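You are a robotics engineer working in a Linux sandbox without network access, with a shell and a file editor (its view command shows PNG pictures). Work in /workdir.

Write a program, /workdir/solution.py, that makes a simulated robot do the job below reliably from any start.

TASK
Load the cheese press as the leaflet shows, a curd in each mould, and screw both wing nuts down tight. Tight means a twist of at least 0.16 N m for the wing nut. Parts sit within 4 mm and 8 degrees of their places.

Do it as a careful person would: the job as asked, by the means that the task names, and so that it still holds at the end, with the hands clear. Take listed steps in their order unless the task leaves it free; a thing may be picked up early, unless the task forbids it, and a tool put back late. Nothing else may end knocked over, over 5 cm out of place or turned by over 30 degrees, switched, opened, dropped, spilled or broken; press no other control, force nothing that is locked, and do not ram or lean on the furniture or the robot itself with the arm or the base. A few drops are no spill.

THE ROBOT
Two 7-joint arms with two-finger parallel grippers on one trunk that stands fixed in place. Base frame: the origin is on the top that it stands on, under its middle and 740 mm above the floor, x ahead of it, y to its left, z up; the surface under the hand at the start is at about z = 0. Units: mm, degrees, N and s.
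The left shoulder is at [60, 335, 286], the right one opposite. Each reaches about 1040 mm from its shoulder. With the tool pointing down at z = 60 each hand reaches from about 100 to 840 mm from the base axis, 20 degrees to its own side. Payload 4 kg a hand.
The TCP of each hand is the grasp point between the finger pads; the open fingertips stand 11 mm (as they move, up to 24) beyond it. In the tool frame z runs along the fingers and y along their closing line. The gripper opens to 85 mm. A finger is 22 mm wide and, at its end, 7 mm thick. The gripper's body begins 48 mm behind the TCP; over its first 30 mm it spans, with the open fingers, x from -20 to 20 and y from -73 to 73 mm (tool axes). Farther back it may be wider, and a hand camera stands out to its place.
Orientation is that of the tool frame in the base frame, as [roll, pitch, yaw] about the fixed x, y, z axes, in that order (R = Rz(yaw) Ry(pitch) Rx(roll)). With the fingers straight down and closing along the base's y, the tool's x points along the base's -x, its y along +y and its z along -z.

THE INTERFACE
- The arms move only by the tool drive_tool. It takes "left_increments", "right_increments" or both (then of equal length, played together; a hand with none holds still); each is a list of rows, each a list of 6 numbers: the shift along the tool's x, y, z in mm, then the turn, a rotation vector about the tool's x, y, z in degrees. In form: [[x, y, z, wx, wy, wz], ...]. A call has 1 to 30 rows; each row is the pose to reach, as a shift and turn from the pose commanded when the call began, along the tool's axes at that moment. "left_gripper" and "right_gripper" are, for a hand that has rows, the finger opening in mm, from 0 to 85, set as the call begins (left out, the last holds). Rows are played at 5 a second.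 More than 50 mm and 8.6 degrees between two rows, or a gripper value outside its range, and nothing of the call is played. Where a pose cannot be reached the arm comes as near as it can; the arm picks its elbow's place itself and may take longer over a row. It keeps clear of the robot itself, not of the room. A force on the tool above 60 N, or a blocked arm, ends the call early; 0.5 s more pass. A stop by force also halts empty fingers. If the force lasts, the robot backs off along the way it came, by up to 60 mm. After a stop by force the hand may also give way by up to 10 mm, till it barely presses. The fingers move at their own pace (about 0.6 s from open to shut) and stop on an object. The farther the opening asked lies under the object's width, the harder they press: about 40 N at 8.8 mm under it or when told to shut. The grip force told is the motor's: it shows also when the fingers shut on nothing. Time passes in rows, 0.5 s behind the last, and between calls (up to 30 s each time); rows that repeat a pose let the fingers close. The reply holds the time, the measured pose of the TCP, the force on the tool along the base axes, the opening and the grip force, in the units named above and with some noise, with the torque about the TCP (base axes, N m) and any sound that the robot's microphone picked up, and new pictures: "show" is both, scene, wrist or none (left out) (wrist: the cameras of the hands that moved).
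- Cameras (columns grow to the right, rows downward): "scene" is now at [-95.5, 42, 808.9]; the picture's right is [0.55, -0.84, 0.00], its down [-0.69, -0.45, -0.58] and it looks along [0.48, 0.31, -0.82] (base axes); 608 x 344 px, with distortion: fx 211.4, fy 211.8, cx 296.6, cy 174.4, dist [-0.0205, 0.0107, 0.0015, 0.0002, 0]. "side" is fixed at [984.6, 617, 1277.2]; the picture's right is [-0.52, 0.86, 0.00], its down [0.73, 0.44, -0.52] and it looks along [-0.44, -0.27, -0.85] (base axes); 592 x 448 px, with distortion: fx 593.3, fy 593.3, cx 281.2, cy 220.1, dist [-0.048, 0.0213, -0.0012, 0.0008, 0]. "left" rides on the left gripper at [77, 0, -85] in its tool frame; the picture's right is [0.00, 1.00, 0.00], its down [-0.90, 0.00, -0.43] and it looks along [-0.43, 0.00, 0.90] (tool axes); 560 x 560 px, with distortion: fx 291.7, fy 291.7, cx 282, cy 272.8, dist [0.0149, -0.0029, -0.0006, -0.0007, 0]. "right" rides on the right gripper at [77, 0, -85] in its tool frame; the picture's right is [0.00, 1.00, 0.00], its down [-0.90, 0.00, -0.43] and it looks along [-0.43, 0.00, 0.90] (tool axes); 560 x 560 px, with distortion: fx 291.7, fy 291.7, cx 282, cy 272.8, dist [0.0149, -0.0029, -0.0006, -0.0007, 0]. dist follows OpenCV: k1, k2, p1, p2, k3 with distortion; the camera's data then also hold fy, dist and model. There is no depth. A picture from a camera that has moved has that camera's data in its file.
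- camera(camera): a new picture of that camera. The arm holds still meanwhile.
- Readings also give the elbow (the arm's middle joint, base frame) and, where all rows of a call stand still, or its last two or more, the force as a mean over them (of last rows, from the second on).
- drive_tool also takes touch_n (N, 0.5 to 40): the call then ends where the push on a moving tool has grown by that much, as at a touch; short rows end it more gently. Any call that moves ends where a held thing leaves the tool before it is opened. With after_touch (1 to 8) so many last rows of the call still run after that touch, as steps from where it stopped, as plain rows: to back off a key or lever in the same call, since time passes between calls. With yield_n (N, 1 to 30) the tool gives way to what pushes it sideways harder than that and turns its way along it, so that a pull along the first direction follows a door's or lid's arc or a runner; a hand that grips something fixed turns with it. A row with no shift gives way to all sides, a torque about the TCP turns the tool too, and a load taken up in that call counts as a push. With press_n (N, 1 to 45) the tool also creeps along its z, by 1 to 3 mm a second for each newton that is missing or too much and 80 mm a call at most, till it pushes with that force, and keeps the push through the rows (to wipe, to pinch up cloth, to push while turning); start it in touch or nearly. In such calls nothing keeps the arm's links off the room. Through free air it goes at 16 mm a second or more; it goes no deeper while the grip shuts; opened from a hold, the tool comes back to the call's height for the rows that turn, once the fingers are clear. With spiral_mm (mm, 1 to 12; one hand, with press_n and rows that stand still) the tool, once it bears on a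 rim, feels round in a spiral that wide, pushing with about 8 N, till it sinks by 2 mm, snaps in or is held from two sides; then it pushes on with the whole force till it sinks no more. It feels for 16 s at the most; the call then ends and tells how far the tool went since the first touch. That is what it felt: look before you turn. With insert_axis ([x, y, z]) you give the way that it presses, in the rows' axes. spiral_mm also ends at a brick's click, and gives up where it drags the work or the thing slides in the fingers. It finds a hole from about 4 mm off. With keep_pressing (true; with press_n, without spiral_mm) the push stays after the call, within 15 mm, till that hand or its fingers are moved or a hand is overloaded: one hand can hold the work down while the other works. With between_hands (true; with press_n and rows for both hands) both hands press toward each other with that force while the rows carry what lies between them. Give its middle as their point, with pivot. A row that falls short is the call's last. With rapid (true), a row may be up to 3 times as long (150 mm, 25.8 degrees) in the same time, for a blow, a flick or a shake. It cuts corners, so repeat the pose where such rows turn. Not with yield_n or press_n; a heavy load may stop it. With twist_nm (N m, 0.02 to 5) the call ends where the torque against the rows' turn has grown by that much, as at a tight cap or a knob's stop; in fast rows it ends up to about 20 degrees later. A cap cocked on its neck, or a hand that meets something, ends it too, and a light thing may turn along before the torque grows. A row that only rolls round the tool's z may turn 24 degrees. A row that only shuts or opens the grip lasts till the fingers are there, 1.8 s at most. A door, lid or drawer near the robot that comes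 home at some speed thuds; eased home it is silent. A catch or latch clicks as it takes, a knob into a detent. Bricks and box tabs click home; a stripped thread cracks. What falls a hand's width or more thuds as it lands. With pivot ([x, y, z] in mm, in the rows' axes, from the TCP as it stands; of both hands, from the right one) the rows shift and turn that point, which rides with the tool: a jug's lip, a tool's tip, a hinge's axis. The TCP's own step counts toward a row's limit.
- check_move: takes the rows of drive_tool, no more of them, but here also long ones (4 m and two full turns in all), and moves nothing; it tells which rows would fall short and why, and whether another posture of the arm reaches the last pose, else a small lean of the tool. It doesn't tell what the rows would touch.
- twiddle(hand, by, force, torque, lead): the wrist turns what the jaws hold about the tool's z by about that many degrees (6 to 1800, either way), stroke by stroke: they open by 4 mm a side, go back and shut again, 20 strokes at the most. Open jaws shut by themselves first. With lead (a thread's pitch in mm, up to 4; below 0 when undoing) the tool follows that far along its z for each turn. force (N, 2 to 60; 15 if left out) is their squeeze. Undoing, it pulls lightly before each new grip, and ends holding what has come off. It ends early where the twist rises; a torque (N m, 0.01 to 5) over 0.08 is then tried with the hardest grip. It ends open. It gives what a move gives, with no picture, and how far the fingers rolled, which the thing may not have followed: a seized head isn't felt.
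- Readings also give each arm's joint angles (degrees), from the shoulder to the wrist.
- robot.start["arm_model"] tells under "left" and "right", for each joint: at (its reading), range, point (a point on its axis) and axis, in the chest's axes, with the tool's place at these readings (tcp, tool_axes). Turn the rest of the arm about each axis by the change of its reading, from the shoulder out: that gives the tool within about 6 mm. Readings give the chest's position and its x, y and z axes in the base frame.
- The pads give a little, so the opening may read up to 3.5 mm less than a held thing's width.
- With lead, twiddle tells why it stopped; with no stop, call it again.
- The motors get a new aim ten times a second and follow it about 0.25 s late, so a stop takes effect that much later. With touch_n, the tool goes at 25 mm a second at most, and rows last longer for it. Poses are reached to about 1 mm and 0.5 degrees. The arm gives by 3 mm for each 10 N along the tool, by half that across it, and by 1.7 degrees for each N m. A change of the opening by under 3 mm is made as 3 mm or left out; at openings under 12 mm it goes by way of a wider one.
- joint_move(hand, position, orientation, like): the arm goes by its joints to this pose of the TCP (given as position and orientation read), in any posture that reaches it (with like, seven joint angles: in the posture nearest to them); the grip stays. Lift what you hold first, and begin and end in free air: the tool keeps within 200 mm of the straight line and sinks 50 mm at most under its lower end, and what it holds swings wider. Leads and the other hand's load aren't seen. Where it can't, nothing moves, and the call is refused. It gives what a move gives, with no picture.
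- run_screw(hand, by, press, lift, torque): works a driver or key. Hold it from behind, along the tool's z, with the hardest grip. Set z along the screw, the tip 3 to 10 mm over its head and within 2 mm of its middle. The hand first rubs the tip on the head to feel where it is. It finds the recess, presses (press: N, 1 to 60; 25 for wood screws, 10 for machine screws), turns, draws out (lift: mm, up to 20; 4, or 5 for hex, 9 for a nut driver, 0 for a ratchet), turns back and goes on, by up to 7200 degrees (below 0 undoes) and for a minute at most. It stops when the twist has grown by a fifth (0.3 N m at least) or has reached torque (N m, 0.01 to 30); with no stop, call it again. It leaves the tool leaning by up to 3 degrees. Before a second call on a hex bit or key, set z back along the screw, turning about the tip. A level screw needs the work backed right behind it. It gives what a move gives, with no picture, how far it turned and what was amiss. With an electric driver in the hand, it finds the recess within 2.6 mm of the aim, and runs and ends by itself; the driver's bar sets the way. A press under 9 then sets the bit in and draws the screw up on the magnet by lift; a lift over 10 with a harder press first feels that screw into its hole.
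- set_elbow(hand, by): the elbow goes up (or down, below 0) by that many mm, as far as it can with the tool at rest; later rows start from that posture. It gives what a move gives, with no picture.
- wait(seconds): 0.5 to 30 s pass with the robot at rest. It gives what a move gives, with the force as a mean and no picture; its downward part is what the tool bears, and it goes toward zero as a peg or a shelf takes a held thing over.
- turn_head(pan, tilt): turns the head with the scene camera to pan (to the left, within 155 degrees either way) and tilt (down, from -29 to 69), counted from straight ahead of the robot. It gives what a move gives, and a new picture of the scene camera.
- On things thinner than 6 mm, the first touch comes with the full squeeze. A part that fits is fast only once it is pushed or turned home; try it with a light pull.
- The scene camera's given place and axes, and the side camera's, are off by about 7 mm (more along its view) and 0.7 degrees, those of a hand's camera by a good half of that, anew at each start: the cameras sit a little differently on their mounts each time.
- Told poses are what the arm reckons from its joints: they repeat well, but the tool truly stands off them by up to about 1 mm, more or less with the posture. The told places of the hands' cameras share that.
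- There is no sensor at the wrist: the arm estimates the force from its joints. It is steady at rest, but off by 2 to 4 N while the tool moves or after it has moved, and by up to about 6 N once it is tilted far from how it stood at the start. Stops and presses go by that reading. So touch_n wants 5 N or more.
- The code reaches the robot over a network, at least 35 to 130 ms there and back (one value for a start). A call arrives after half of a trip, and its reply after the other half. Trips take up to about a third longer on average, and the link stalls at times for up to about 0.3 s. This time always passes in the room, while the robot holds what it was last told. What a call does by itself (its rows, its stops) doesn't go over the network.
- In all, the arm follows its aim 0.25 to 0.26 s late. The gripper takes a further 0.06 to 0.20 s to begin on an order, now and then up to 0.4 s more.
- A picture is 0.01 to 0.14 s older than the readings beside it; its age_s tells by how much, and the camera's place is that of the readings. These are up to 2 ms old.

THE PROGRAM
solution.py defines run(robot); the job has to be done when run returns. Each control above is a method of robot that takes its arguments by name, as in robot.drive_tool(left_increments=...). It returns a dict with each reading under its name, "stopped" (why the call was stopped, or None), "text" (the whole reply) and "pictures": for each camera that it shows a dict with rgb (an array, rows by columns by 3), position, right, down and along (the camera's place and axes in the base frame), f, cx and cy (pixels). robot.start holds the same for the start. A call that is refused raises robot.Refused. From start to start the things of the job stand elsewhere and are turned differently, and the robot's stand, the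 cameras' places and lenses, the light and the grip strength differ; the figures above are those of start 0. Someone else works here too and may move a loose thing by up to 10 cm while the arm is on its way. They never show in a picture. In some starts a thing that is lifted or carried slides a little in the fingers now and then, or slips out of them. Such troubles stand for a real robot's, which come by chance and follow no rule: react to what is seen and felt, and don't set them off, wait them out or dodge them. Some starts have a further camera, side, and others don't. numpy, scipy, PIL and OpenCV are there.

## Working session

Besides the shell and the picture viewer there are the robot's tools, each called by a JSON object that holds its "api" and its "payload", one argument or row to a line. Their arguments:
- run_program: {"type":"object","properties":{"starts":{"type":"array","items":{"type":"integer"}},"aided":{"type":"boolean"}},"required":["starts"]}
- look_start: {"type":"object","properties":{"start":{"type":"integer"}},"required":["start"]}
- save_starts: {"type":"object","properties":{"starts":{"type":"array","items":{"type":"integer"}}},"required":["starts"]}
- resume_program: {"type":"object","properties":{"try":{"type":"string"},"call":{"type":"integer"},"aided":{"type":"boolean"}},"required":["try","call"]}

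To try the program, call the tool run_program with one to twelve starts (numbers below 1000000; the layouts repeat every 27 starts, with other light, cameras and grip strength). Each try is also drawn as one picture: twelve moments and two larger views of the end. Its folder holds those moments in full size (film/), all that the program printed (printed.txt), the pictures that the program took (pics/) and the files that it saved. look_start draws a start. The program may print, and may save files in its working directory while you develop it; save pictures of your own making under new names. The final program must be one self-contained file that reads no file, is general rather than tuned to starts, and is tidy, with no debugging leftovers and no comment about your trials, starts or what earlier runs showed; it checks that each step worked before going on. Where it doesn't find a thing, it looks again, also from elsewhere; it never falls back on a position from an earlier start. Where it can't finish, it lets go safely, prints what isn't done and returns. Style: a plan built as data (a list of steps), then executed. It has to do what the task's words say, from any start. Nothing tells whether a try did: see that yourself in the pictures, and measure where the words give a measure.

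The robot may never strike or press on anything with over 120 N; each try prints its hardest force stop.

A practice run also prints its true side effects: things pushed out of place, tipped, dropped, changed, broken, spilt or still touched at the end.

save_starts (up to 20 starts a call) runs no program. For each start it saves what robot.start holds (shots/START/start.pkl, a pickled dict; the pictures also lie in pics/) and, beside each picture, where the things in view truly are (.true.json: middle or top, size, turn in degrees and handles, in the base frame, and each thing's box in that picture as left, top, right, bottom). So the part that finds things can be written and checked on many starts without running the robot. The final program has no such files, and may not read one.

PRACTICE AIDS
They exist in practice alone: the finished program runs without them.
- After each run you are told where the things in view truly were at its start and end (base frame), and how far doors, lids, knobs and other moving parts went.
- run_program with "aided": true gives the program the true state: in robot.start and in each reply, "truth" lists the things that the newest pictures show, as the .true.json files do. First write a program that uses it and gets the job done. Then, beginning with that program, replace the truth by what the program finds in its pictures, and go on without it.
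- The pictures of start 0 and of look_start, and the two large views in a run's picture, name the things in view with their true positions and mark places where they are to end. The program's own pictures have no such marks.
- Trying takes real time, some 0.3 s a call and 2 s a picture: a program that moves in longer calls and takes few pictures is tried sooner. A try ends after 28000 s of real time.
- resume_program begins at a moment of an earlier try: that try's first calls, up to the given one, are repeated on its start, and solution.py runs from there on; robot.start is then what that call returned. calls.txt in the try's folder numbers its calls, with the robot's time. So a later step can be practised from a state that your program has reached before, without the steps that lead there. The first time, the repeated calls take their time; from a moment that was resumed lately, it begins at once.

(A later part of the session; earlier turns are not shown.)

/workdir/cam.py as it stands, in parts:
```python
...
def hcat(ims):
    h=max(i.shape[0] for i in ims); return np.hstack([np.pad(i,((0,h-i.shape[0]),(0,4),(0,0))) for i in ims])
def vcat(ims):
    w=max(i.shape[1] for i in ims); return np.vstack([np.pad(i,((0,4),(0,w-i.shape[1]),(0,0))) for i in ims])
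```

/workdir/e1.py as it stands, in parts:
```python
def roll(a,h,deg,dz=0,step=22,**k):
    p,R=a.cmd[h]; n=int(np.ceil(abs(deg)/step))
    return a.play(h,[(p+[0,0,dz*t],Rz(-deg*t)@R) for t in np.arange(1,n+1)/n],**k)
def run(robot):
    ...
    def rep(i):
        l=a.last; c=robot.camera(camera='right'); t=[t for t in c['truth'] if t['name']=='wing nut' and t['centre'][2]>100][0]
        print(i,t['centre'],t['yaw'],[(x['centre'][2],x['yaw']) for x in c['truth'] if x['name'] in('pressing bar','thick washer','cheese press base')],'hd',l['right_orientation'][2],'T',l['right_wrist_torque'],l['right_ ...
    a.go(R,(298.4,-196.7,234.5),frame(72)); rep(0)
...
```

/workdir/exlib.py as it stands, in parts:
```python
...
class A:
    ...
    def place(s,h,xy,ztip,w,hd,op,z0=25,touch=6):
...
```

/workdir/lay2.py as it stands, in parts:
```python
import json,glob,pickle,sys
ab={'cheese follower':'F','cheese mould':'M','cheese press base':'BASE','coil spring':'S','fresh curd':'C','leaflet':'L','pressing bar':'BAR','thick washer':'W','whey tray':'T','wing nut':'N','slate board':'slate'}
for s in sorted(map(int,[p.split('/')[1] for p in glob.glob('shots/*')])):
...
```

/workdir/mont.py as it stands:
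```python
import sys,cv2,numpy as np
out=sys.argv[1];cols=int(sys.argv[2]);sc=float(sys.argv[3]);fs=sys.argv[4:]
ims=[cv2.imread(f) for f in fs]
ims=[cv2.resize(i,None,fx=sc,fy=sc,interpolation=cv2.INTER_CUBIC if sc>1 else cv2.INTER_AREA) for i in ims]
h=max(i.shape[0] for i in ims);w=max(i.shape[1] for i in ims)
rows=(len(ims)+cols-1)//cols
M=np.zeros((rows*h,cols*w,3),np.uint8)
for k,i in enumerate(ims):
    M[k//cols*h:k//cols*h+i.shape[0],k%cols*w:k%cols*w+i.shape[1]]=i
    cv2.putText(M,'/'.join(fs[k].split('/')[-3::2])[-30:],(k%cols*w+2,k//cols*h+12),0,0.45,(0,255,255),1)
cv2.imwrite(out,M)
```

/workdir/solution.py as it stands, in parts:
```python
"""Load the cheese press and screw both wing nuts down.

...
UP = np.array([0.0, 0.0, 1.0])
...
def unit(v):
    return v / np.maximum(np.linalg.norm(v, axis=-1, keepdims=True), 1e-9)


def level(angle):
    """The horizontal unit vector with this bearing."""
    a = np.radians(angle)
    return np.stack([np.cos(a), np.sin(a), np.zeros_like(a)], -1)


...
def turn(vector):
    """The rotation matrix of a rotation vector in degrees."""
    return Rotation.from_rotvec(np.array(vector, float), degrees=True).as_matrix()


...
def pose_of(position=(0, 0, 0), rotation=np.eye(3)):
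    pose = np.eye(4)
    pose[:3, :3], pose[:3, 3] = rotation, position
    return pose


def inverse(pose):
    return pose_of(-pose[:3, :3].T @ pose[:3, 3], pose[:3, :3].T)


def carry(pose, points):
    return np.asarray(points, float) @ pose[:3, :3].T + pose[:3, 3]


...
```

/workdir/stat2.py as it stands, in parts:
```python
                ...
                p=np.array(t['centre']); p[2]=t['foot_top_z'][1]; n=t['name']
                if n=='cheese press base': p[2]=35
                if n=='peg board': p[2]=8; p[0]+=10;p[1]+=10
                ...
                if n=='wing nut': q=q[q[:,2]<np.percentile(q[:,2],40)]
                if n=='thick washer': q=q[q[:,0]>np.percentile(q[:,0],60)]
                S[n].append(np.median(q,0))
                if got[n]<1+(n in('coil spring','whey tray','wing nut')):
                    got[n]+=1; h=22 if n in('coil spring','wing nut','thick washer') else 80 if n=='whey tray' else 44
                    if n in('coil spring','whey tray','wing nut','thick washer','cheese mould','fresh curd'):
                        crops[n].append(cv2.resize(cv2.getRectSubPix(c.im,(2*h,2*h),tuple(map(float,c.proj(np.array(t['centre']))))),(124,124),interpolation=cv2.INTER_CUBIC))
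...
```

View /workdir/v/crops.png

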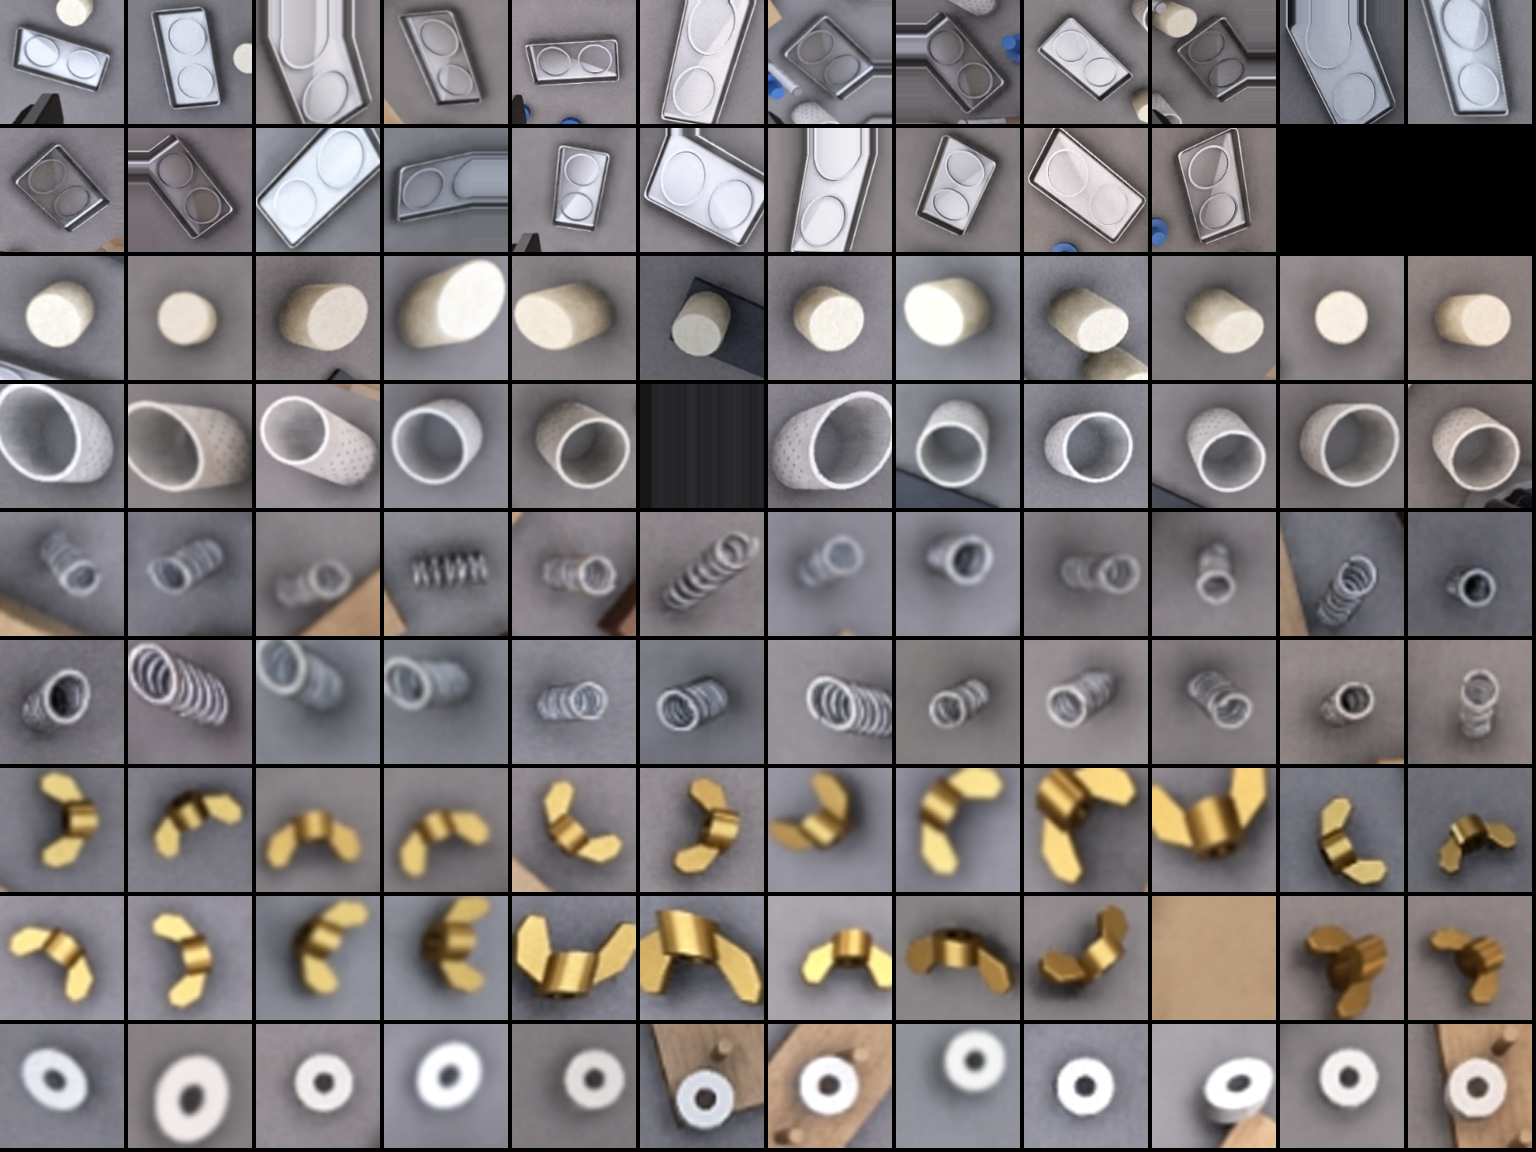

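```bash
cd /workdir && python - <<'E'
import glob,json,collections
m=collections.Counter()
for f in glob.glob('shots/*/pics/000_*.json'):
    if 'true' in f: continue
    d=json.load(open(f)); m[(f.split('_')[-1],d.get('model'),round(d['f']) if 'left' in f or 'right' in f else 0)]+=1
print(m)
seen=set()
for r in sorted(glob.glob('runs/019*/survey.json')):
    for t in json.load(open(r))['truth']:
        if t['name'] in('leaflet','peg board','slate board') and (t['name'],tuple(t['size'])) not in seen:
            seen.add((t['name'],tuple(t['size']))); print(r[5:17],t['name'],t['size'],t['centre'],t['yaw'],t['foot_top_z'])
E
python mont.py v/a.png 3 0.9 runs/019_start32/pics/0{14,16,18}_left.png runs/019_start27/pics/0{16,18,26}_left.png 2>&1; ls runs/019_start32/pics/*left.png | xargs -n1 basename | tr '\n' ' '
```

```text
Counter({('left.json', 'radial', 292): 27, ('scene.json', 'radial', 0): 27, ('side.json', 'radial', 0): 27, ('right.json', 'radial', 292): 27})
019_start27/ peg board [210.0, 56.0, 24.0] [363.0, -59.0, 12.0] -81.0 [0.0, 24.0]
019_start27/ slate board [160.0, 80.0, 8.0] [408.0, 560.0, 4.0] -81.0 [0.0, 8.0]
019_start27/ leaflet [420.0, 193.0, 265.0] [613.0, -56.0, 133.0] -80.0 [0.0, 265.0]
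[ WARN:0@0.044] global loadsave.cpp:275 findDecoder imread_('runs/019_start32/pics/018_left.png'): can't open/read file: check file path/integrity
Traceback (most recent call last):
  File "/workdir/mont.py", line 4, in <module>
    ims=[cv2.resize(i,None,fx=sc,fy=sc,interpolation=cv2.INTER_CUBIC if sc>1 else cv2.INTER_AREA) for i in ims]
         ~~~~~~~~~~^^^^^^^^^^^^^^^^^^^^^^^^^^^^^^^^^^^^^^^^^^^^^^^^^^^^^^^^^^^^^^^^^^^^^^^^^^^^^^
cv2.error: OpenCV(4.12.0) /io/opencv/modules/imgproc/src/resize.cpp:4208: error: (-215:Assertion failed) !ssize.empty() in function 'resize'

000_left.png 009_left.png 011_left.png 014_left.png 016_left.png 019_left.png 021_left.png 024_left.png 026_left.png 029_left.png 031_left.png 034_left.png 036_left.png 039_left.png 
```

```bash
cd /workdir && python mont.py v/a.png 3 0.9 runs/019_start32/pics/0{16,21,24}_left.png runs/019_start27/pics/0{16,19,26}_left.png
```

```text
[ WARN:0@0.065] global loadsave.cpp:275 findDecoder imread_('runs/019_start27/pics/019_left.png'): can't open/read file: check file path/integrity
Traceback (most recent call last):
  File "/workdir/mont.py", line 4, in <module>
    ims=[cv2.resize(i,None,fx=sc,fy=sc,interpolation=cv2.INTER_CUBIC if sc>1 else cv2.INTER_AREA) for i in ims]
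         ~~~~~~~~~~^^^^^^^^^^^^^^^^^^^^^^^^^^^^^^^^^^^^^^^^^^^^^^^^^^^^^^^^^^^^^^^^^^^^^^^^^^^^^^
cv2.error: OpenCV(4.12.0) /io/opencv/modules/imgproc/src/resize.cpp:4208: error: (-215:Assertion failed) !ssize.empty() in function 'resize'
```

View /workdir/v/a.png

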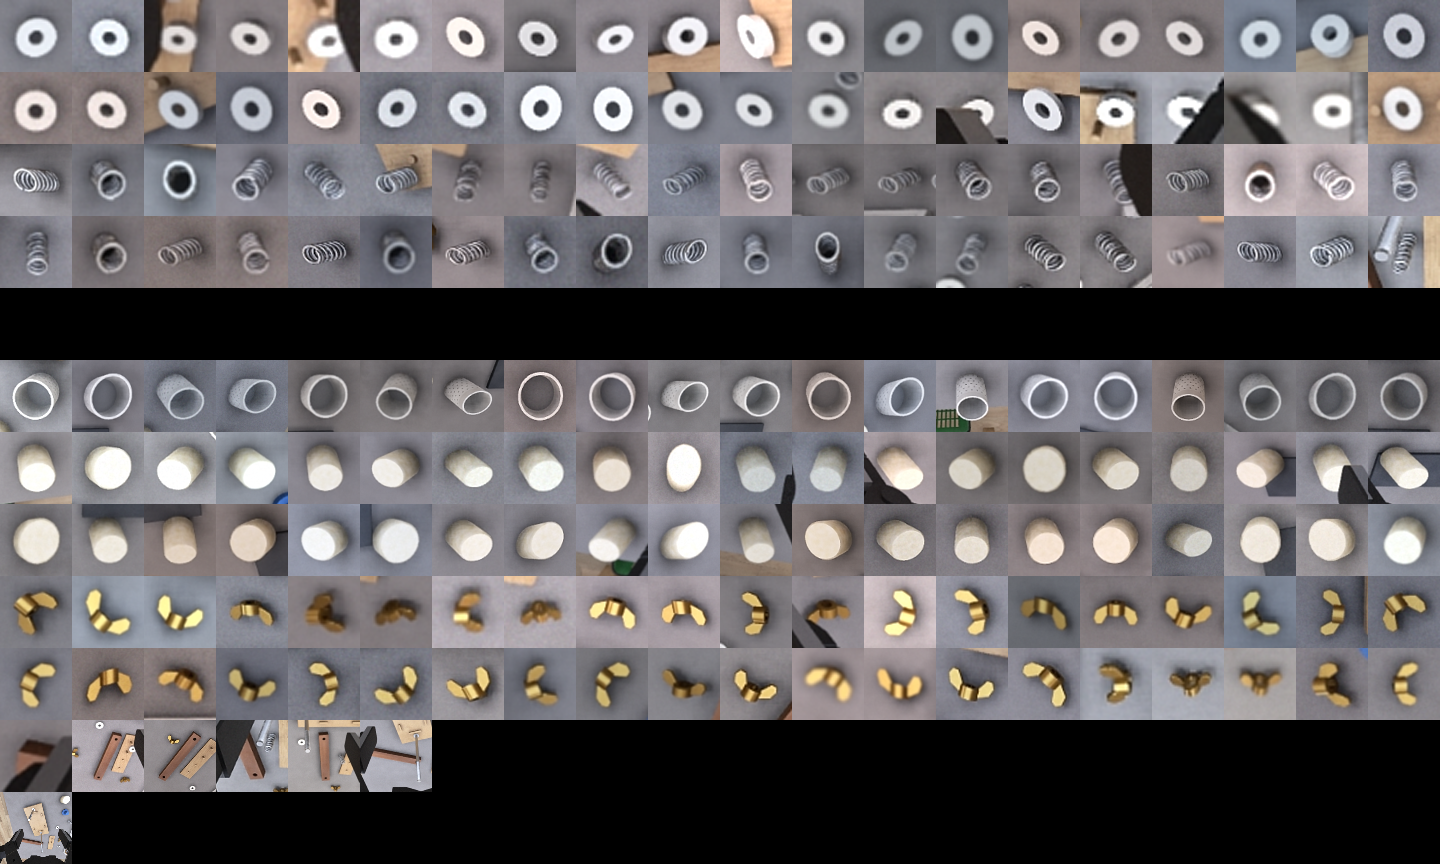

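```bash
cd /workdir && A=($(ls runs/019_start32/pics/*left.png)); B=($(ls runs/019_start27/pics/*left.png)); python mont.py v/b.png 3 0.85 ${A[4]} ${A[6]} ${A[7]} ${B[5]} ${B[6]} ${B[10]}
```

```text
(no output)
```

View /workdir/v/b.png

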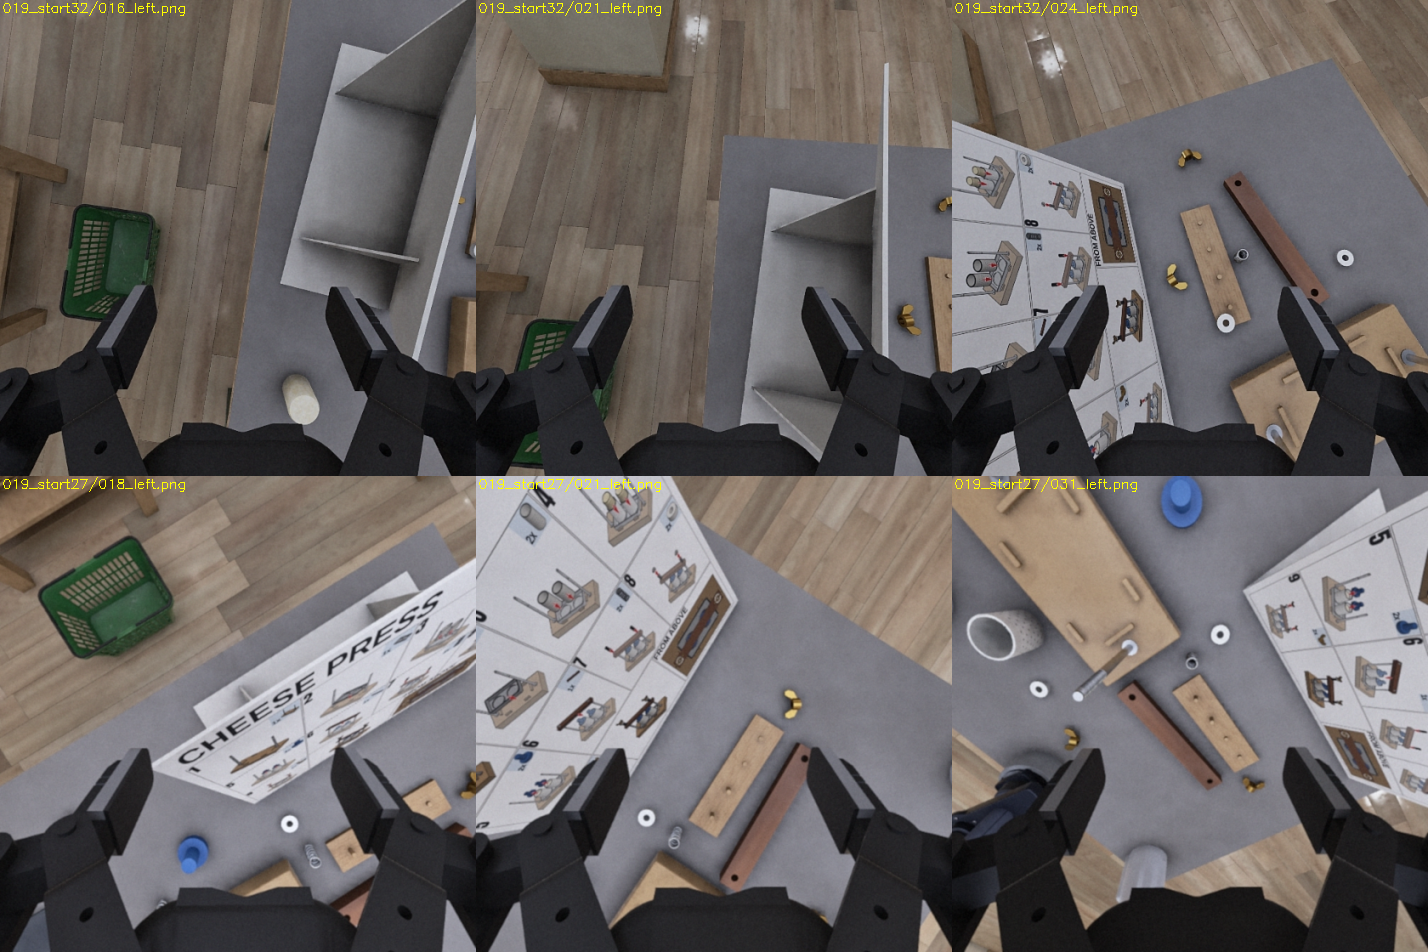

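```bash
cd /workdir && cat > src/c_shapes.py <<'E'
# ---------------------------------------------------------------- the shapes of things

def disc(radius, x=0.0, y=0.0, sides=36):
    return level(np.arange(sides) * 360 / sides)[:, :2] * radius / np.cos(np.pi / sides) + [x, y]


def oblong(half_x, half_y, x=0.0, y=0.0):
    return np.array([[1, -1], [1, 1], [-1, 1], [-1, -1]]) * [half_x, half_y] + np.array([x, y])


class Solid:
    """A convex prism, perhaps with holes. Its edges are sampled as a point and the normals of the two faces."""

    def __init__(self, outline, low, high, holes=(), edges="all", place=np.eye(4), spacing=6.0):
        a = np.c_[outline, np.zeros(len(outline))]
        b = np.roll(a, -1, axis=0)
        sides = unit(np.cross(b - a, UP))
        self.corners = carry(place, np.r_[a + low * UP, a + high * UP])
        self.normals = np.r_[sides, [UP, -UP]] @ place[:3, :3].T
        self.offsets = (self.corners @ self.normals.T).max(0)
        self.middle = (self.corners.min(0) + self.corners.max(0)) / 2
        self.radius = np.linalg.norm(self.corners - self.middle, axis=1).max()
        self.holes = holes
        lines = [(p + high * UP, q + high * UP, UP, n) for p, q, n in zip(a, b, sides)] if edges != "none" else []
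        if edges == "all":
            lines += [(p + low * UP, q + low * UP, -UP, n) for p, q, n in zip(a, b, sides)]
            lines += [(p + low * UP, p + high * UP, m, n) for p, m, n in zip(a, np.roll(sides, 1, axis=0), sides)]
        samples = []
        for p, q, m, n in lines:
            count = int(np.ceil(np.linalg.norm(q - p) / spacing))
            samples += [(p + (q - p) * (i + 0.5) / count, m, n) for i in range(count)]
        self.edges = np.reshape(samples, (-1, 3, 3)) @ place[:3, :3].T
        self.edges[:, 0] += place[:3, 3]
        for hole in holes:
            rims = hole.edges[np.abs(hole.edges[:, 1] @ place[:3, 2]) > 0.9]
            self.edges = np.r_[self.edges, rims * np.array([1, 1, -1])[:, None]]

    def distance(self, points):
        distance = (points @ self.normals.T - self.offsets).max(-1)
        for hole in self.holes:
            distance = np.maximum(distance, -hole.bore_distance(points))
        return distance

    def bore(self):
        """The faces of a hole, which is open at its top."""
        return np.delete(self.normals, -2, axis=0), np.delete(self.offsets, -2)

    def bore_distance(self, points):
        normals, offsets = self.bore()
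        return (points @ normals.T - offsets).max(-1)

    def hides(self, origin, points):
        def passage(normals, offsets):
            rate = (points - origin) @ normals.T
            share = (offsets - normals @ origin) / np.where(rate == 0, 1e-9, rate)
            return np.where(rate < 0, share, 0).max(1), np.minimum(np.where(rate >= 0, share, 1).min(1), 1)

        enter, leave = passage(self.normals, self.offsets - 0.4)
        hidden = enter < leave
        for hole in self.holes:
            normals, offsets = hole.bore()
            first, last = passage(normals, offsets + 0.4)
            hidden &= (first > enter) | (last < leave)
        return hidden


def tube(outer, inner, low, high, floor=None, edges="all", x=0.0):
    bore = Solid(disc(inner, x), low if floor is None else floor, high, edges=edges if floor is None else "top")
    return Solid(disc(outer, x), low, high, [bore], edges)


UPRIGHT, ON_SIDE, UPSIDE_DOWN = np.eye(3), turn([0, 90, 0]), turn([0, 180, 0])


@dataclass(eq=False)
class Kind:
    """A kind of thing, in its own axes, with the origin in the middle of its underside."""
    name: str
    paint: str
    solids: list
    rests: list             # ways to lie: a rotation, the height of what is seen best, and the paint there
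    period: float = 0.0     # the turn about its own z after which it looks the same; 0 if it is round
    count: int = 1

    @cached_property
    def corners(self):
        return np.concatenate([solid.corners for solid in self.solids])

    @cached_property
    def middle(self):
        return (self.corners.min(0) + self.corners.max(0)) / 2

    @cached_property
    def radius(self):
        return np.linalg.norm(self.corners - self.middle, axis=1).max()

    @cached_property
    def edges(self):
        edges = np.concatenate([solid.edges for solid in self.solids])
        joined = sum(solid.distance(edges[:, 0]) < 0.2 for solid in self.solids)
        return edges[joined < 2]

    def resting(self, rotation, x, y, yaw, support=0.0):
        rotation = turn(yaw * UP) @ rotation
        middle = rotation @ self.middle
        return pose_of([x - middle[0], y - middle[1], support - (self.corners @ rotation[2]).min()], rotation)


@dataclass(eq=False)
class Thing:
    kind: Kind
    pose: np.ndarray
    score: float = 0.0

    @property
    def middle(self):
        return carry(self.pose, self.kind.middle)

    @property
    def axis(self):
        return self.pose[:3, 2]

    @property
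    def corners(self):
        return carry(self.pose, self.kind.corners)

    def distance(self, points, within=60.0):
        """How far the points lie from the thing; exact enough up to the given distance."""
        points = carry(inverse(self.pose), points)
        distance = np.full(points.shape[:-1], within, float)
        for solid in self.kind.solids:
            near = np.linalg.norm(points - solid.middle, axis=-1) < solid.radius + within
            if near.any():
                distance[near] = np.minimum(distance[near], solid.distance(points[near]))
        return distance

    def hides(self, origin, points):
        hidden = np.zeros(len(points), bool)
        if np.linalg.norm(np.cross(unit(points - origin), self.middle - origin), axis=1).min() < self.kind.radius:
            back = inverse(self.pose)
            for solid in self.kind.solids:
                hidden |= solid.hides(carry(back, origin), carry(back, points))
        return hidden


ROD_X, ROD_TOP, MOULD_X = 112.0, 217.0, 40.0
WING = np.array([[9.5, 5], [20, 10], [24, 19], [20.5, 24], [15, 24], [8.5, 12.5]])
SHEET = pose_of([0, -96, 0], turn([62, 0, 0]))

BASE = Kind("press base", "wood", [
    Solid(oblong(140, 70), 0, 35, spacing=8),
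    *[Solid(disc(4, x, sides=16), 35, ROD_TOP, edges="none") for x in (-ROD_X, ROD_X)],
    *[Solid(disc(11, x, sides=12), 35, 40, edges="none") for x in (-ROD_X, ROD_X)],
], [(UPRIGHT, 35, "wood")], period=180)
TRAY = Kind("whey tray", "steel", [
    Solid(oblong(85, 45), 0, 20, [Solid(oblong(82.3, 42.3), 4, 20, edges="top")], edges="top"),
], [(UPRIGHT, 20, "ridge")], period=180)
MOULD = Kind("mould", "white", [tube(29, 26, 0, 70, floor=4)],
             [(UPRIGHT, 70, "ridge"), (ON_SIDE, 29, "white"), (UPSIDE_DOWN, 70, "white")], count=2)
CURD = Kind("curd", "white", [Solid(disc(24), 0, 54)], [(UPRIGHT, 54, "white"), (ON_SIDE, 24, "cream")], count=2)
FOLLOWER = Kind("follower", "blue", [Solid(disc(25), 0, 12), Solid(disc(12), 12, 44)],
                [(UPRIGHT, 12, "blue"), (turn([0, 112, 0]), 20, "blue"), (UPSIDE_DOWN, 40, "blue")], count=2)
BAR = Kind("pressing bar", "red", [
    Solid(oblong(130, 18), 0, 20, [Solid(disc(6, x, sides=16), 0, 20, edges="top") for x in (-ROD_X, ROD_X)], spacing=8),
], [(UPRIGHT, 20, "red"), (turn([90, 0, 0]), 36, "red")], period=180)
SPRING = Kind("spring", "steel", [tube(9, 6.7, 0, 40)], [(UPRIGHT, 39, "ridge"), (ON_SIDE, 9, "busy")], count=2)
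WASHER = Kind("washer", "white", [tube(14, 5.2, 0, 8)], [(UPRIGHT, 8, "white"), (ON_SIDE, 14, "white")], count=2)
NUT = Kind("wing nut", "brass", [
    Solid(disc(9.5, sides=24), 0, 12.5),
    *[Solid(WING, -2.2, 2.2, place=pose_of(rotation=turn([0, 0, yaw]) @ turn([90, 0, 0])), spacing=3) for yaw in (0, 180)],
], [(turn([90, 0, 0]), 10, "brass"), (UPRIGHT, 14, "brass"), (UPSIDE_DOWN, 14, "brass")], period=180, count=2)
SLATE = Kind("slate", "slate", [Solid(oblong(80, 40), 0, 8, edges="top")], [(UPRIGHT, 8, "slate")], period=180)
PEG_BOARD = Kind("peg board", "wood", [
    Solid(oblong(105, 28), 0, 8, edges="top"),
    *[Solid(disc(4, x, sides=8), 8, 24, edges="none") for x in (-66, -22, 22, 66)],
], [(UPRIGHT, 8, "wood")], period=180)
LEAFLET = Kind("leaflet", "white", [
    Solid(oblong(210, 148.5, y=148.5), -3, 0, edges="top", place=SHEET, spacing=15),
    Solid([[-92, 0], [97, 0], [44, 258]], -170, 170, edges="none", place=pose_of(rotation=turn([0, 0, 90]) @ turn([90, 0, 0]))),
], [], period=360)
MAST = Kind("mast", "", [Solid(disc(62, sides=16), 0, 60, edges="none"), Solid(oblong(60, 35, x=-25), 0, 900, edges="none")], [])
COLUMN = Kind("column", "", [Solid(disc(55, sides=16), 0, 350, edges="none")], [])


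E
cat > src/d_vision.py <<'E'
# ---------------------------------------------------------------- seeing

# Colours are told against the table's: ranges of log brightness, of log(red / green) and of log(blue / green).
COLOURS = {
    "table": [(-0.3, 0.15), (-0.012, 0.012), (-0.012, 0.012)],
    "white": [(0.38, 9.0), (-0.06, 0.03), (-0.13, 0.03)],
    "cream": [(0.0, 9.0), (-0.04, 0.05), (-0.22, -0.07)],
    "paper": [(0.1, 9.0), (-0.05, 0.01), (-0.05, 0.0)],
    "blue": [(-1.2, 0.5), (-1.0, -0.25), (0.22, 1.0)],
    "brass": [(-1.3, 0.7), (0.03, 0.45), (-2.0, -0.42)],
    "red": [(-0.8, 0.0), (0.22, 0.4), (-0.27, -0.1)],
    "wood": [(-0.05, 0.35), (0.08, 0.18), (-0.3, -0.17)],
    "slate": [(-0.8, -0.4), (-0.1, -0.045), (0.06, 0.13)],
}
COLOUR_FADE = np.array([0.18, 0.04, 0.05], np.float32)

# What grows from the background into a thing: weights for brightness, red and blue.
TONES = {"white": (1.7, 0, 0), "steel": (3.0, 0, 0), "blue": (0, -1.3, 1.3), "brass": (0, 0, -1.8), "red": (0, 3.6, 0),
         "wood": (0, 2.0, -3.3), "slate": (-2.4, 0, 0)}


def blur(image, sigma):
    return cv2.GaussianBlur(image, (0, 0), sigma)


class Eye:
    """What is learnt about one camera: how it sits on its mount, and the colour it gives the table."""

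    def __init__(self, slack):
        self.mount, self.slack, self.tints = np.eye(4), np.array(slack, float), np.zeros((80, 80))

    def note(self, logs):
        logs = logs[(logs[..., 0] > 4.4) & (logs[..., 0] < 5.3)]
        self.tints += np.histogram2d(logs[:, 1], logs[:, 2], 80, [(-0.16, 0.16)] * 2)[0]

    def tint(self):
        return (np.array(np.unravel_index(blur(self.tints, 1).argmax(), self.tints.shape)) + 0.5) * 0.004 - 0.16


class View:
    """A picture without distortion, and the camera that took it."""

    def __init__(self, picture, eye, on_hand=True):
        self.lens = np.array([[picture["f"], 0, picture["cx"]], [0, picture.get("fy", picture["f"]), picture["cy"]], [0, 0, 1]])
        self.rgb = cv2.undistort(np.ascontiguousarray(picture["rgb"]), self.lens, np.array(picture.get("dist", np.zeros(5)), float))
        u, _, v = np.linalg.svd(np.array([picture["right"], picture["down"], picture["along"]], float).T)
        self.told, self.eye, self.on_hand, self.paints = pose_of(picture["position"], u @ v), eye, on_hand, {}
        logs = np.log(blur(self.rgb.astype(np.float32), 0.6) + 4)
        self.logs = np.stack([logs.mean(-1), logs[..., 0] - logs[..., 1], logs[..., 2] - logs[..., 1]], -1)
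        eye.note(blur(self.logs, 2)[::3, ::3])

    @property
    def pose(self):
        return self.told @ self.eye.mount

    @cached_property
    def colours(self):
        tint, logs = self.eye.tint(), blur(self.logs, 2)[::3, ::3].reshape(-1, 3)
        table = logs[(np.abs(logs[:, 1:] - tint) < 0.008).all(1) & (logs[:, 0] > 4.4)]
        brightness = np.percentile(table[:, 0], 55) if len(table) > 600 else 4.93
        return self.logs - np.array([brightness, *tint], np.float32)

    @cached_property
    def tones(self):
        return np.dstack([np.exp(self.colours[..., 0]), self.colours[..., 1:]])

    @cached_property
    def clear(self):
        """Where the picture shows the room and not the gripper or its own border."""
        covered = np.zeros(self.rgb.shape[:2], np.uint8)
        if self.on_hand:
            dark = ((self.colours[..., 0] < -0.8) & (np.abs(self.colours[..., 1:]) < 0.16).all(-1)).astype(np.uint8)
            dark[:int(0.55 * len(dark))] = 0
            labels = cv2.connectedComponents(cv2.morphologyEx(dark, cv2.MORPH_OPEN, np.ones((3, 3))))[1]
            covered = np.isin(labels, np.setdiff1d(labels[-12], 0)).astype(np.uint8)
            covered = cv2.morphologyEx(covered, cv2.MORPH_CLOSE, np.ones((11, 11)))
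        covered[self.rgb.max(-1) == 0] = 1
        covered[[0, -1]] = covered[:, [0, -1]] = 1
        return cv2.dilate(covered, np.ones((7, 7))) == 0

    def paint(self, name):
        """How much each pixel looks like this paint, from 0 to 1."""
        if name not in self.paints:
            if name in COLOURS:
                low, high = np.array(COLOURS[name], np.float32).T
                outside = np.maximum(low - self.colours, self.colours - high) / COLOUR_FADE
                self.paints[name] = np.clip(1 - outside.max(-1), 0, 1)
            else:
                brightness, scale = self.colours[..., 0], max(1.0, 350 / self.told[2, 3])
                ridge = (blur(brightness, 0.5 * scale) - blur(brightness, 2.2 * scale)) / 0.08
                grey = np.clip(2 - np.abs(blur(self.colours[..., 2], scale)) / 0.15, 0, 1)
                self.paints["ridge"] = np.clip(ridge, -0.5, 1) * grey
                self.paints["busy"] = np.clip(2 * blur(np.abs(ridge), 1.5 * scale) - 0.3, 0, 1) * grey
        return self.paints[name]

    def project(self, points):
        """The pixels of the points, and the points in the camera's axes."""
        local = carry(inverse(self.pose), points)
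        return local[..., :2] / np.maximum(local[..., 2:], 1) * np.diag(self.lens)[:2] + self.lens[:2, 2], local

    def shows(self, points):
        pixels, local = self.project(points)
        return (sample(self.clear.view(np.uint8), pixels) > 0) & (local[..., 2] > 30)

    def worth(self, hiders):
        """How much each pixel tells about what lies on the table."""
        columns, rows = np.meshgrid(*[np.arange(n, dtype=np.float32) for n in self.clear.shape[::-1]])
        x, y = (columns - self.lens[0, 2]) / self.lens[0, 0], (rows - self.lens[1, 2]) / self.lens[1, 1]
        up = self.pose[2, :3]
        steepness = -(x * up[0] + y * up[1] + up[2]) / np.sqrt(x * x + y * y + 1)
        worth = (np.clip(2 * steepness - 0.8, 0, 1) * self.clear).astype(np.float32)
        for thing in hiders:
            for solid in thing.kind.solids:
                shares = np.linspace(0, 1, 12)[:, None, None]
                low, high = np.split(carry(thing.pose, solid.corners), 2)
                pixels, local = self.project(np.concatenate([*(low + shares * (high - low)),
                                                             *(low + shares * (np.roll(low, 1, axis=0) - low)),
                                                             *(high + shares * (np.roll(high, 1, axis=0) - high))]))
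                if (local[:, 2] > 20).sum() > 2:
                    cv2.fillConvexPoly(worth, cv2.convexHull(pixels[local[:, 2] > 20].astype(np.int32)), 0)
        return worth


def sample(image, pixels):
    shape = pixels.shape[:-1]
    grid = np.clip(pixels, -9, 9999).astype(np.float32).reshape(-1, shape[-1] if shape else 1, 2)
    return cv2.remap(image, grid, None, cv2.INTER_LINEAR).reshape(shape + image.shape[2:])


class Chart:
    """Several views, laid over each other as seen from straight above."""

    def __init__(self, views, low, high, hiders=(), cell=2.0):
        self.views, self.low, self.cell, self.layers = views, np.array(low, float), cell, {}
        self.size = tuple(int(n) for n in (np.array(high) - self.low) / cell)
        self.worths = [view.worth(hiders) for view in views]

    def layer(self, paint, height):
        """How much the views agree on the paint at this height."""
        if (paint, height) not in self.layers:
            total = np.zeros(self.size[::-1] + (2,), np.float32)
            plane = np.array([[self.cell, 0, self.low[0]], [0, self.cell, self.low[1]], [0, 0, height], [0, 0, 1]])
            for view, worth in zip(self.views, self.worths):
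                total += cv2.warpPerspective(np.dstack([view.paint(paint) * worth, worth]),
                                             view.lens @ inverse(view.pose)[:3] @ plane, self.size,
                                             flags=cv2.INTER_LINEAR | cv2.WARP_INVERSE_MAP)
            self.layers[paint, height] = total[..., 0] / (total[..., 1] + 0.3)
        return self.layers[paint, height]

    def at(self, layer, points):
        return sample(layer, (np.asarray(points)[..., :2] - self.low) / self.cell)

    def stencil(self, kind, pose, paint):
        """Positive where the thing shows its paint from above, negative around and in its holes."""
        fine = self.cell / 4
        half = 4 * int((kind.radius + 14) / self.cell)
        body = np.zeros((2 * half + 4, 2 * half + 4), np.uint8)

        def fill(solid, value):
            corners = carry(pose, solid.corners)[:, :2] / fine + half + 1.5
            cv2.fillConvexPoly(body, cv2.convexHull(np.round(corners * 8).astype(np.int32)), value, shift=3)

        for solid in kind.solids:
            fill(solid, 1)
        around = cv2.distanceTransform(1 - body, cv2.DIST_L2, 3) * fine
        if pose[2, 2] > 0.9:
            for hole in (hole for solid in kind.solids for hole in solid.holes):
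                fill(hole, 0)
        gap = cv2.distanceTransform(1 - body, cv2.DIST_L2, 3) * fine
        blank = (gap > 1.5) & (np.maximum(around, gap) < (5 if paint == "ridge" else 12))
        stencil = (body / body.sum() - blank / blank.sum()).astype(np.float32)
        return 16 * cv2.resize(stencil, None, fx=0.25, fy=0.25, interpolation=cv2.INTER_AREA)

    def guesses(self, kind, rest, support=0.0, count=4):
        """The likeliest places for a thing that lies in this way."""
        rotation, height, paint = rest
        layer = self.layer(paint, height + support)
        level_axis = abs(rotation[2, 2]) < 0.9
        span = 360 if level_axis else kind.period
        yaws = np.arange(0, span, min(15, (120 if paint == "ridge" else 400) / kind.radius)) if span else [0.0]
        best, best_yaw = np.full(layer.shape, -1, np.float32), np.zeros(layer.shape, np.float32)
        for yaw in yaws:
            score = cv2.filter2D(layer, -1, self.stencil(kind, kind.resting(rotation, 0, 0, yaw), paint),
                                 borderType=cv2.BORDER_CONSTANT)
            best_yaw[score > best] = yaw
            best = np.maximum(best, score)
        found = []
        for _ in range(count):
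            _, score, _, (column, row) = cv2.minMaxLoc(best)
            if score > 0.1:
                x, y = self.low + self.cell * np.array([column, row])
                found.append(Thing(kind, kind.resting(rotation, x, y, best_yaw[row, column], support), score))
            cv2.circle(best, (column, row), int(min(kind.radius, 40) / self.cell), -1, -1)
        return found


def trace(thing, view, others, reach):
    """Looks for the thing's edges near where they should be. For each visible sample it returns the point,
    how its pixel moves across the edge per mm, the offset found in pixels, and the edge's strength."""
    origin, rotation = view.pose[:3, 3], thing.pose[:3, :3]
    points, first, second = np.moveaxis(thing.kind.edges @ rotation.T, 1, 0)
    points = points + thing.pose[:3, 3]
    sight = unit(origin - points)
    facing = [(normal * sight).sum(1) for normal in (first, second)]
    outline = (facing[0] > 0) != (facing[1] > 0)
    shading = first[:, 2] - second[:, 2]
    crease = (np.minimum(*facing) > 0) & (np.abs(shading) > 0.5) & (np.abs((first * second).sum(1)) < 0.5)
    keep = np.flatnonzero((outline | crease) & view.shows(points))
    for other in [thing, *others]:
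        if len(keep):
            keep = keep[~other.hides(origin, points[keep])]
    if len(keep) < 6:
        return None
    points, first, second, outline, shading = (a[keep] for a in (points, first, second, outline, shading))
    inward = np.where(outline[:, None], -first - second, np.where(shading[:, None] > 0, -second, -first))
    across = unit(np.cross(np.cross(first, second), sight[keep]))
    across *= np.sign((across * inward).sum(1))[:, None]
    pixels, local = view.project(points)
    normal = across @ view.pose[:3, :2]
    rate = across * (view.lens[0, 0] / local[:, 2] / np.linalg.norm(normal, axis=1))[:, None]
    offsets = np.arange(-reach - 1.5, reach + 1.6, 0.5)
    profiles = sample(view.tones, pixels[:, None] + unit(normal)[:, None] * offsets[:, None])
    tone = np.where(outline[:, None], TONES[thing.kind.paint], TONES["steel"])
    profiles = (profiles * tone[:, None]).sum(-1)
    slopes, offsets = profiles[:, 4:] - profiles[:, :-4], offsets[2:-2]
    before, middle, after = slopes[:, :-2], slopes[:, 1:-1], slopes[:, 2:]
    peaks = np.where((middle >= before) & (middle > after), np.clip(middle, 0, 0.6), 0)
    best = np.arange(len(keep)), (peaks * np.exp(-0.5 * (offsets[1:-1] / reach) ** 2)).argmax(1)
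    bend = np.maximum(2 * middle[best] - before[best] - after[best], 1e-6)
    offset = offsets[1:-1][best[1]] + np.clip(0.25 * (after[best] - before[best]) / bend, -0.25, 0.25)
    return points, rate, offset, np.clip((peaks[best] - 0.04) / 0.2, 0, 1)


def nudged(pose, about, step):
    """The pose, shifted by step[:3] and turned by step[3:] about a point."""
    rotation = turn(step[3:])
    return pose_of(about + step[:3] + rotation @ (pose[:3, 3] - about), rotation @ pose[:3, :3])


ON_LEVEL = (30, 30, 0.01, 0.01, 0.01, 30)
LOOSE = (30, 30, 6, 15, 15, 30)


def fit(things, views, others=(), slack=LOOSE, reaches=(5, 3, 2, 2), eyes=(), axes=np.eye(3)):
    """Moves the things, and the given eyes on their mounts, till their edges lie on those in the views.
    slack tells how far a thing may shift along and turn about the axes. Sets each thing's score."""
    blocks = {item: slice(6 * i, 6 * i + 6) for i, item in enumerate([*things, *eyes])}
    both = np.kron(np.eye(2), axes)
    stiffness = np.zeros((6 * len(blocks),) * 2)
    moved = np.zeros(6 * len(blocks))
    for thing in things:
        stiffness[blocks[thing], blocks[thing]] = both @ np.diag(np.array(slack, float) ** -2) @ both.T
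    for eye in eyes:
        stiffness[blocks[eye], blocks[eye]] = np.diag(eye.slack ** -2)
        moved[blocks[eye]] = np.r_[eye.mount[:3, 3], Rotation.from_matrix(eye.mount[:3, :3]).as_rotvec(degrees=True)]
    for reach in reaches:
        matrix, vector = stiffness.copy(), -stiffness @ moved
        for thing in things:
            hiders, agreed, seen = [t for t in [*things, *others] if t is not thing], 0.0, 20.0
            for view in views:
                traced = trace(thing, view, hiders, reach)
                if traced is None:
                    continue
                points, rate, offset, strength = traced
                rows = np.zeros((len(points), len(moved)))
                rows[:, blocks[thing]] = np.c_[rate, np.radians(np.cross(points - thing.middle, rate))]
                if view.eye in blocks:
                    lever = np.radians(np.cross(points - view.pose[:3, 3], rate))
                    rows[:, blocks[view.eye]] = -np.c_[rate @ view.pose[:3, :3], lever @ view.pose[:3, :3]]
                weight = strength / (1 + (offset / (0.3 * reach)) ** 2) * min(1, 40 / len(points)) * 2
                matrix += rows.T @ (rows * weight[:, None])
                vector += rows.T @ (offset * weight)
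                agreed += (strength * np.clip(2.5 - 1.25 * np.abs(offset), 0, 1)).sum()
                seen += len(points)
            thing.score = agreed / seen
        step = np.linalg.solve(matrix, vector)
        moved += step
        for thing in things:
            thing.pose = nudged(thing.pose, thing.middle, step[blocks[thing]])
        for eye in eyes:
            eye.mount = eye.mount @ pose_of(step[blocks[eye]][:3], turn(step[blocks[eye]][3:]))


E
cat > build.sh <<'E'
#!/bin/sh
# build.sh [extra files]: concatenates the sources into solution.py
cd /workdir && cat src/*.py "$@" > solution.py
E
chmod +x build.sh
cat > dev.py <<'E'
import glob,json,sys,time,types,numpy as np,cv2
np.set_printoptions(suppress=True,precision=2,linewidth=200)
src=''.join(open(f).read() for f in sorted(glob.glob('/workdir/src/*.py')))
open('/tmp/sol_dev.py','w').write(src); sys.path.insert(0,'/tmp')
from sol_dev import *
import sol_dev as S
from cam import hcat,vcat
NAMES={'cheese follower':FOLLOWER,'cheese mould':MOULD,'cheese press base':BASE,'coil spring':SPRING,'fresh curd':CURD,'leaflet':LEAFLET,'pressing bar':BAR,'thick washer':WASHER,'whey tray':TRAY,'wing nut':NUT,'slate board':SLATE,'peg board':PEG_BOARD}
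def picture(f):
    d=json.load(open(f.replace('.png','.json'))); d['rgb']=cv2.imread(f)[...,::-1]; return d
def new_eyes(): return {'left':Eye([3,3,3,.4,.4,.4]),'right':Eye([3,3,3,.4,.4,.4]),'scene':Eye([6,6,8,.7,.7,.7])}
def load(run,eyes=None,first=1,last=10**6):
    eyes=eyes or new_eyes(); V=[]
    for f in sorted(glob.glob(f'{run}/pics/*.png'),key=lambda f:int(f.split('/')[-1].split('_')[0])):
        n,c=f.split('/')[-1][:-4].split('_')
        if first<=int(n)<=last and c in eyes:
            v=View(picture(f),eyes[c],c!='scene'); v.file=f; v.cam=c; v.n=int(n); V.append(v)
    return eyes,V
def truth(run):
    out=[]
    for t in json.load(open(run+'/survey.json'))['truth']:
        k=NAMES[t['name']]; R=turn([90,0,0]) if k is NUT else ON_SIDE if t['tilt']==90 else UPRIGHT
        th=Thing(k,k.resting(R,*t['centre'][:2],t['yaw'],t['foot_top_z'][0])); th.t=t; out.append(th)
    return out
def draw(view,things,scale=1,col=(0,255,0),reach=None):
    im=cv2.resize(view.rgb[...,::-1].copy(),None,fx=scale,fy=scale,interpolation=cv2.INTER_CUBIC)
    for t in things:
        tr=trace(t,view,[o for o in things if o is not t],reach or 2)
        if tr is None: continue
        for (u,v),o,s in zip(view.project(tr[0])[0],tr[2],tr[3]):
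            c=col if (s>.5 and abs(o)<1.2) else (0,0,255)
            cv2.circle(im,(int(((u+.5)*scale-.5)*8),int(((v+.5)*scale-.5)*8)),4 if scale>1 else 1,c,-1,shift=3)
    return im
def crop(view,things,thing,size=250,half=None):
    uv,l=view.project(thing.middle); h=half or max(20,int(thing.kind.radius*1.3*view.lens[0,0]/l[2])); s=size/(2*h)
    return cv2.getRectSubPix(draw(view,things,s),(size,size),tuple(map(float,(uv+.5)*s-.5)))
E
cat > tv1.py <<'E'
from dev import *
run=sys.argv[1]; eyes,V=load(run); T=truth(run); H=[v for v in V if v.on_hand]
t=time.time(); ch=Chart(H,(-100,-850),(1150,850)); 
ims=[ch.layer(p,h) for p,h in [('table',0),('white',54),('white',8),('wood',35),('ridge',20),('ridge',39),('busy',9),('brass',10)]]
print(time.time()-t)
ims=[cv2.cvtColor((np.clip(i,0,1)*255).astype(np.uint8).T[::-1,::-1][150:],cv2.COLOR_GRAY2BGR) for i in ims]
cv2.imwrite('v/a.png',cv2.resize(vcat([hcat(ims[i:i+2]) for i in range(0,8,2)]),None,fx=.75,fy=.75,interpolation=cv2.INTER_AREA))
E
python tv1.py runs/019_start27
```

```text
4.923207759857178
```

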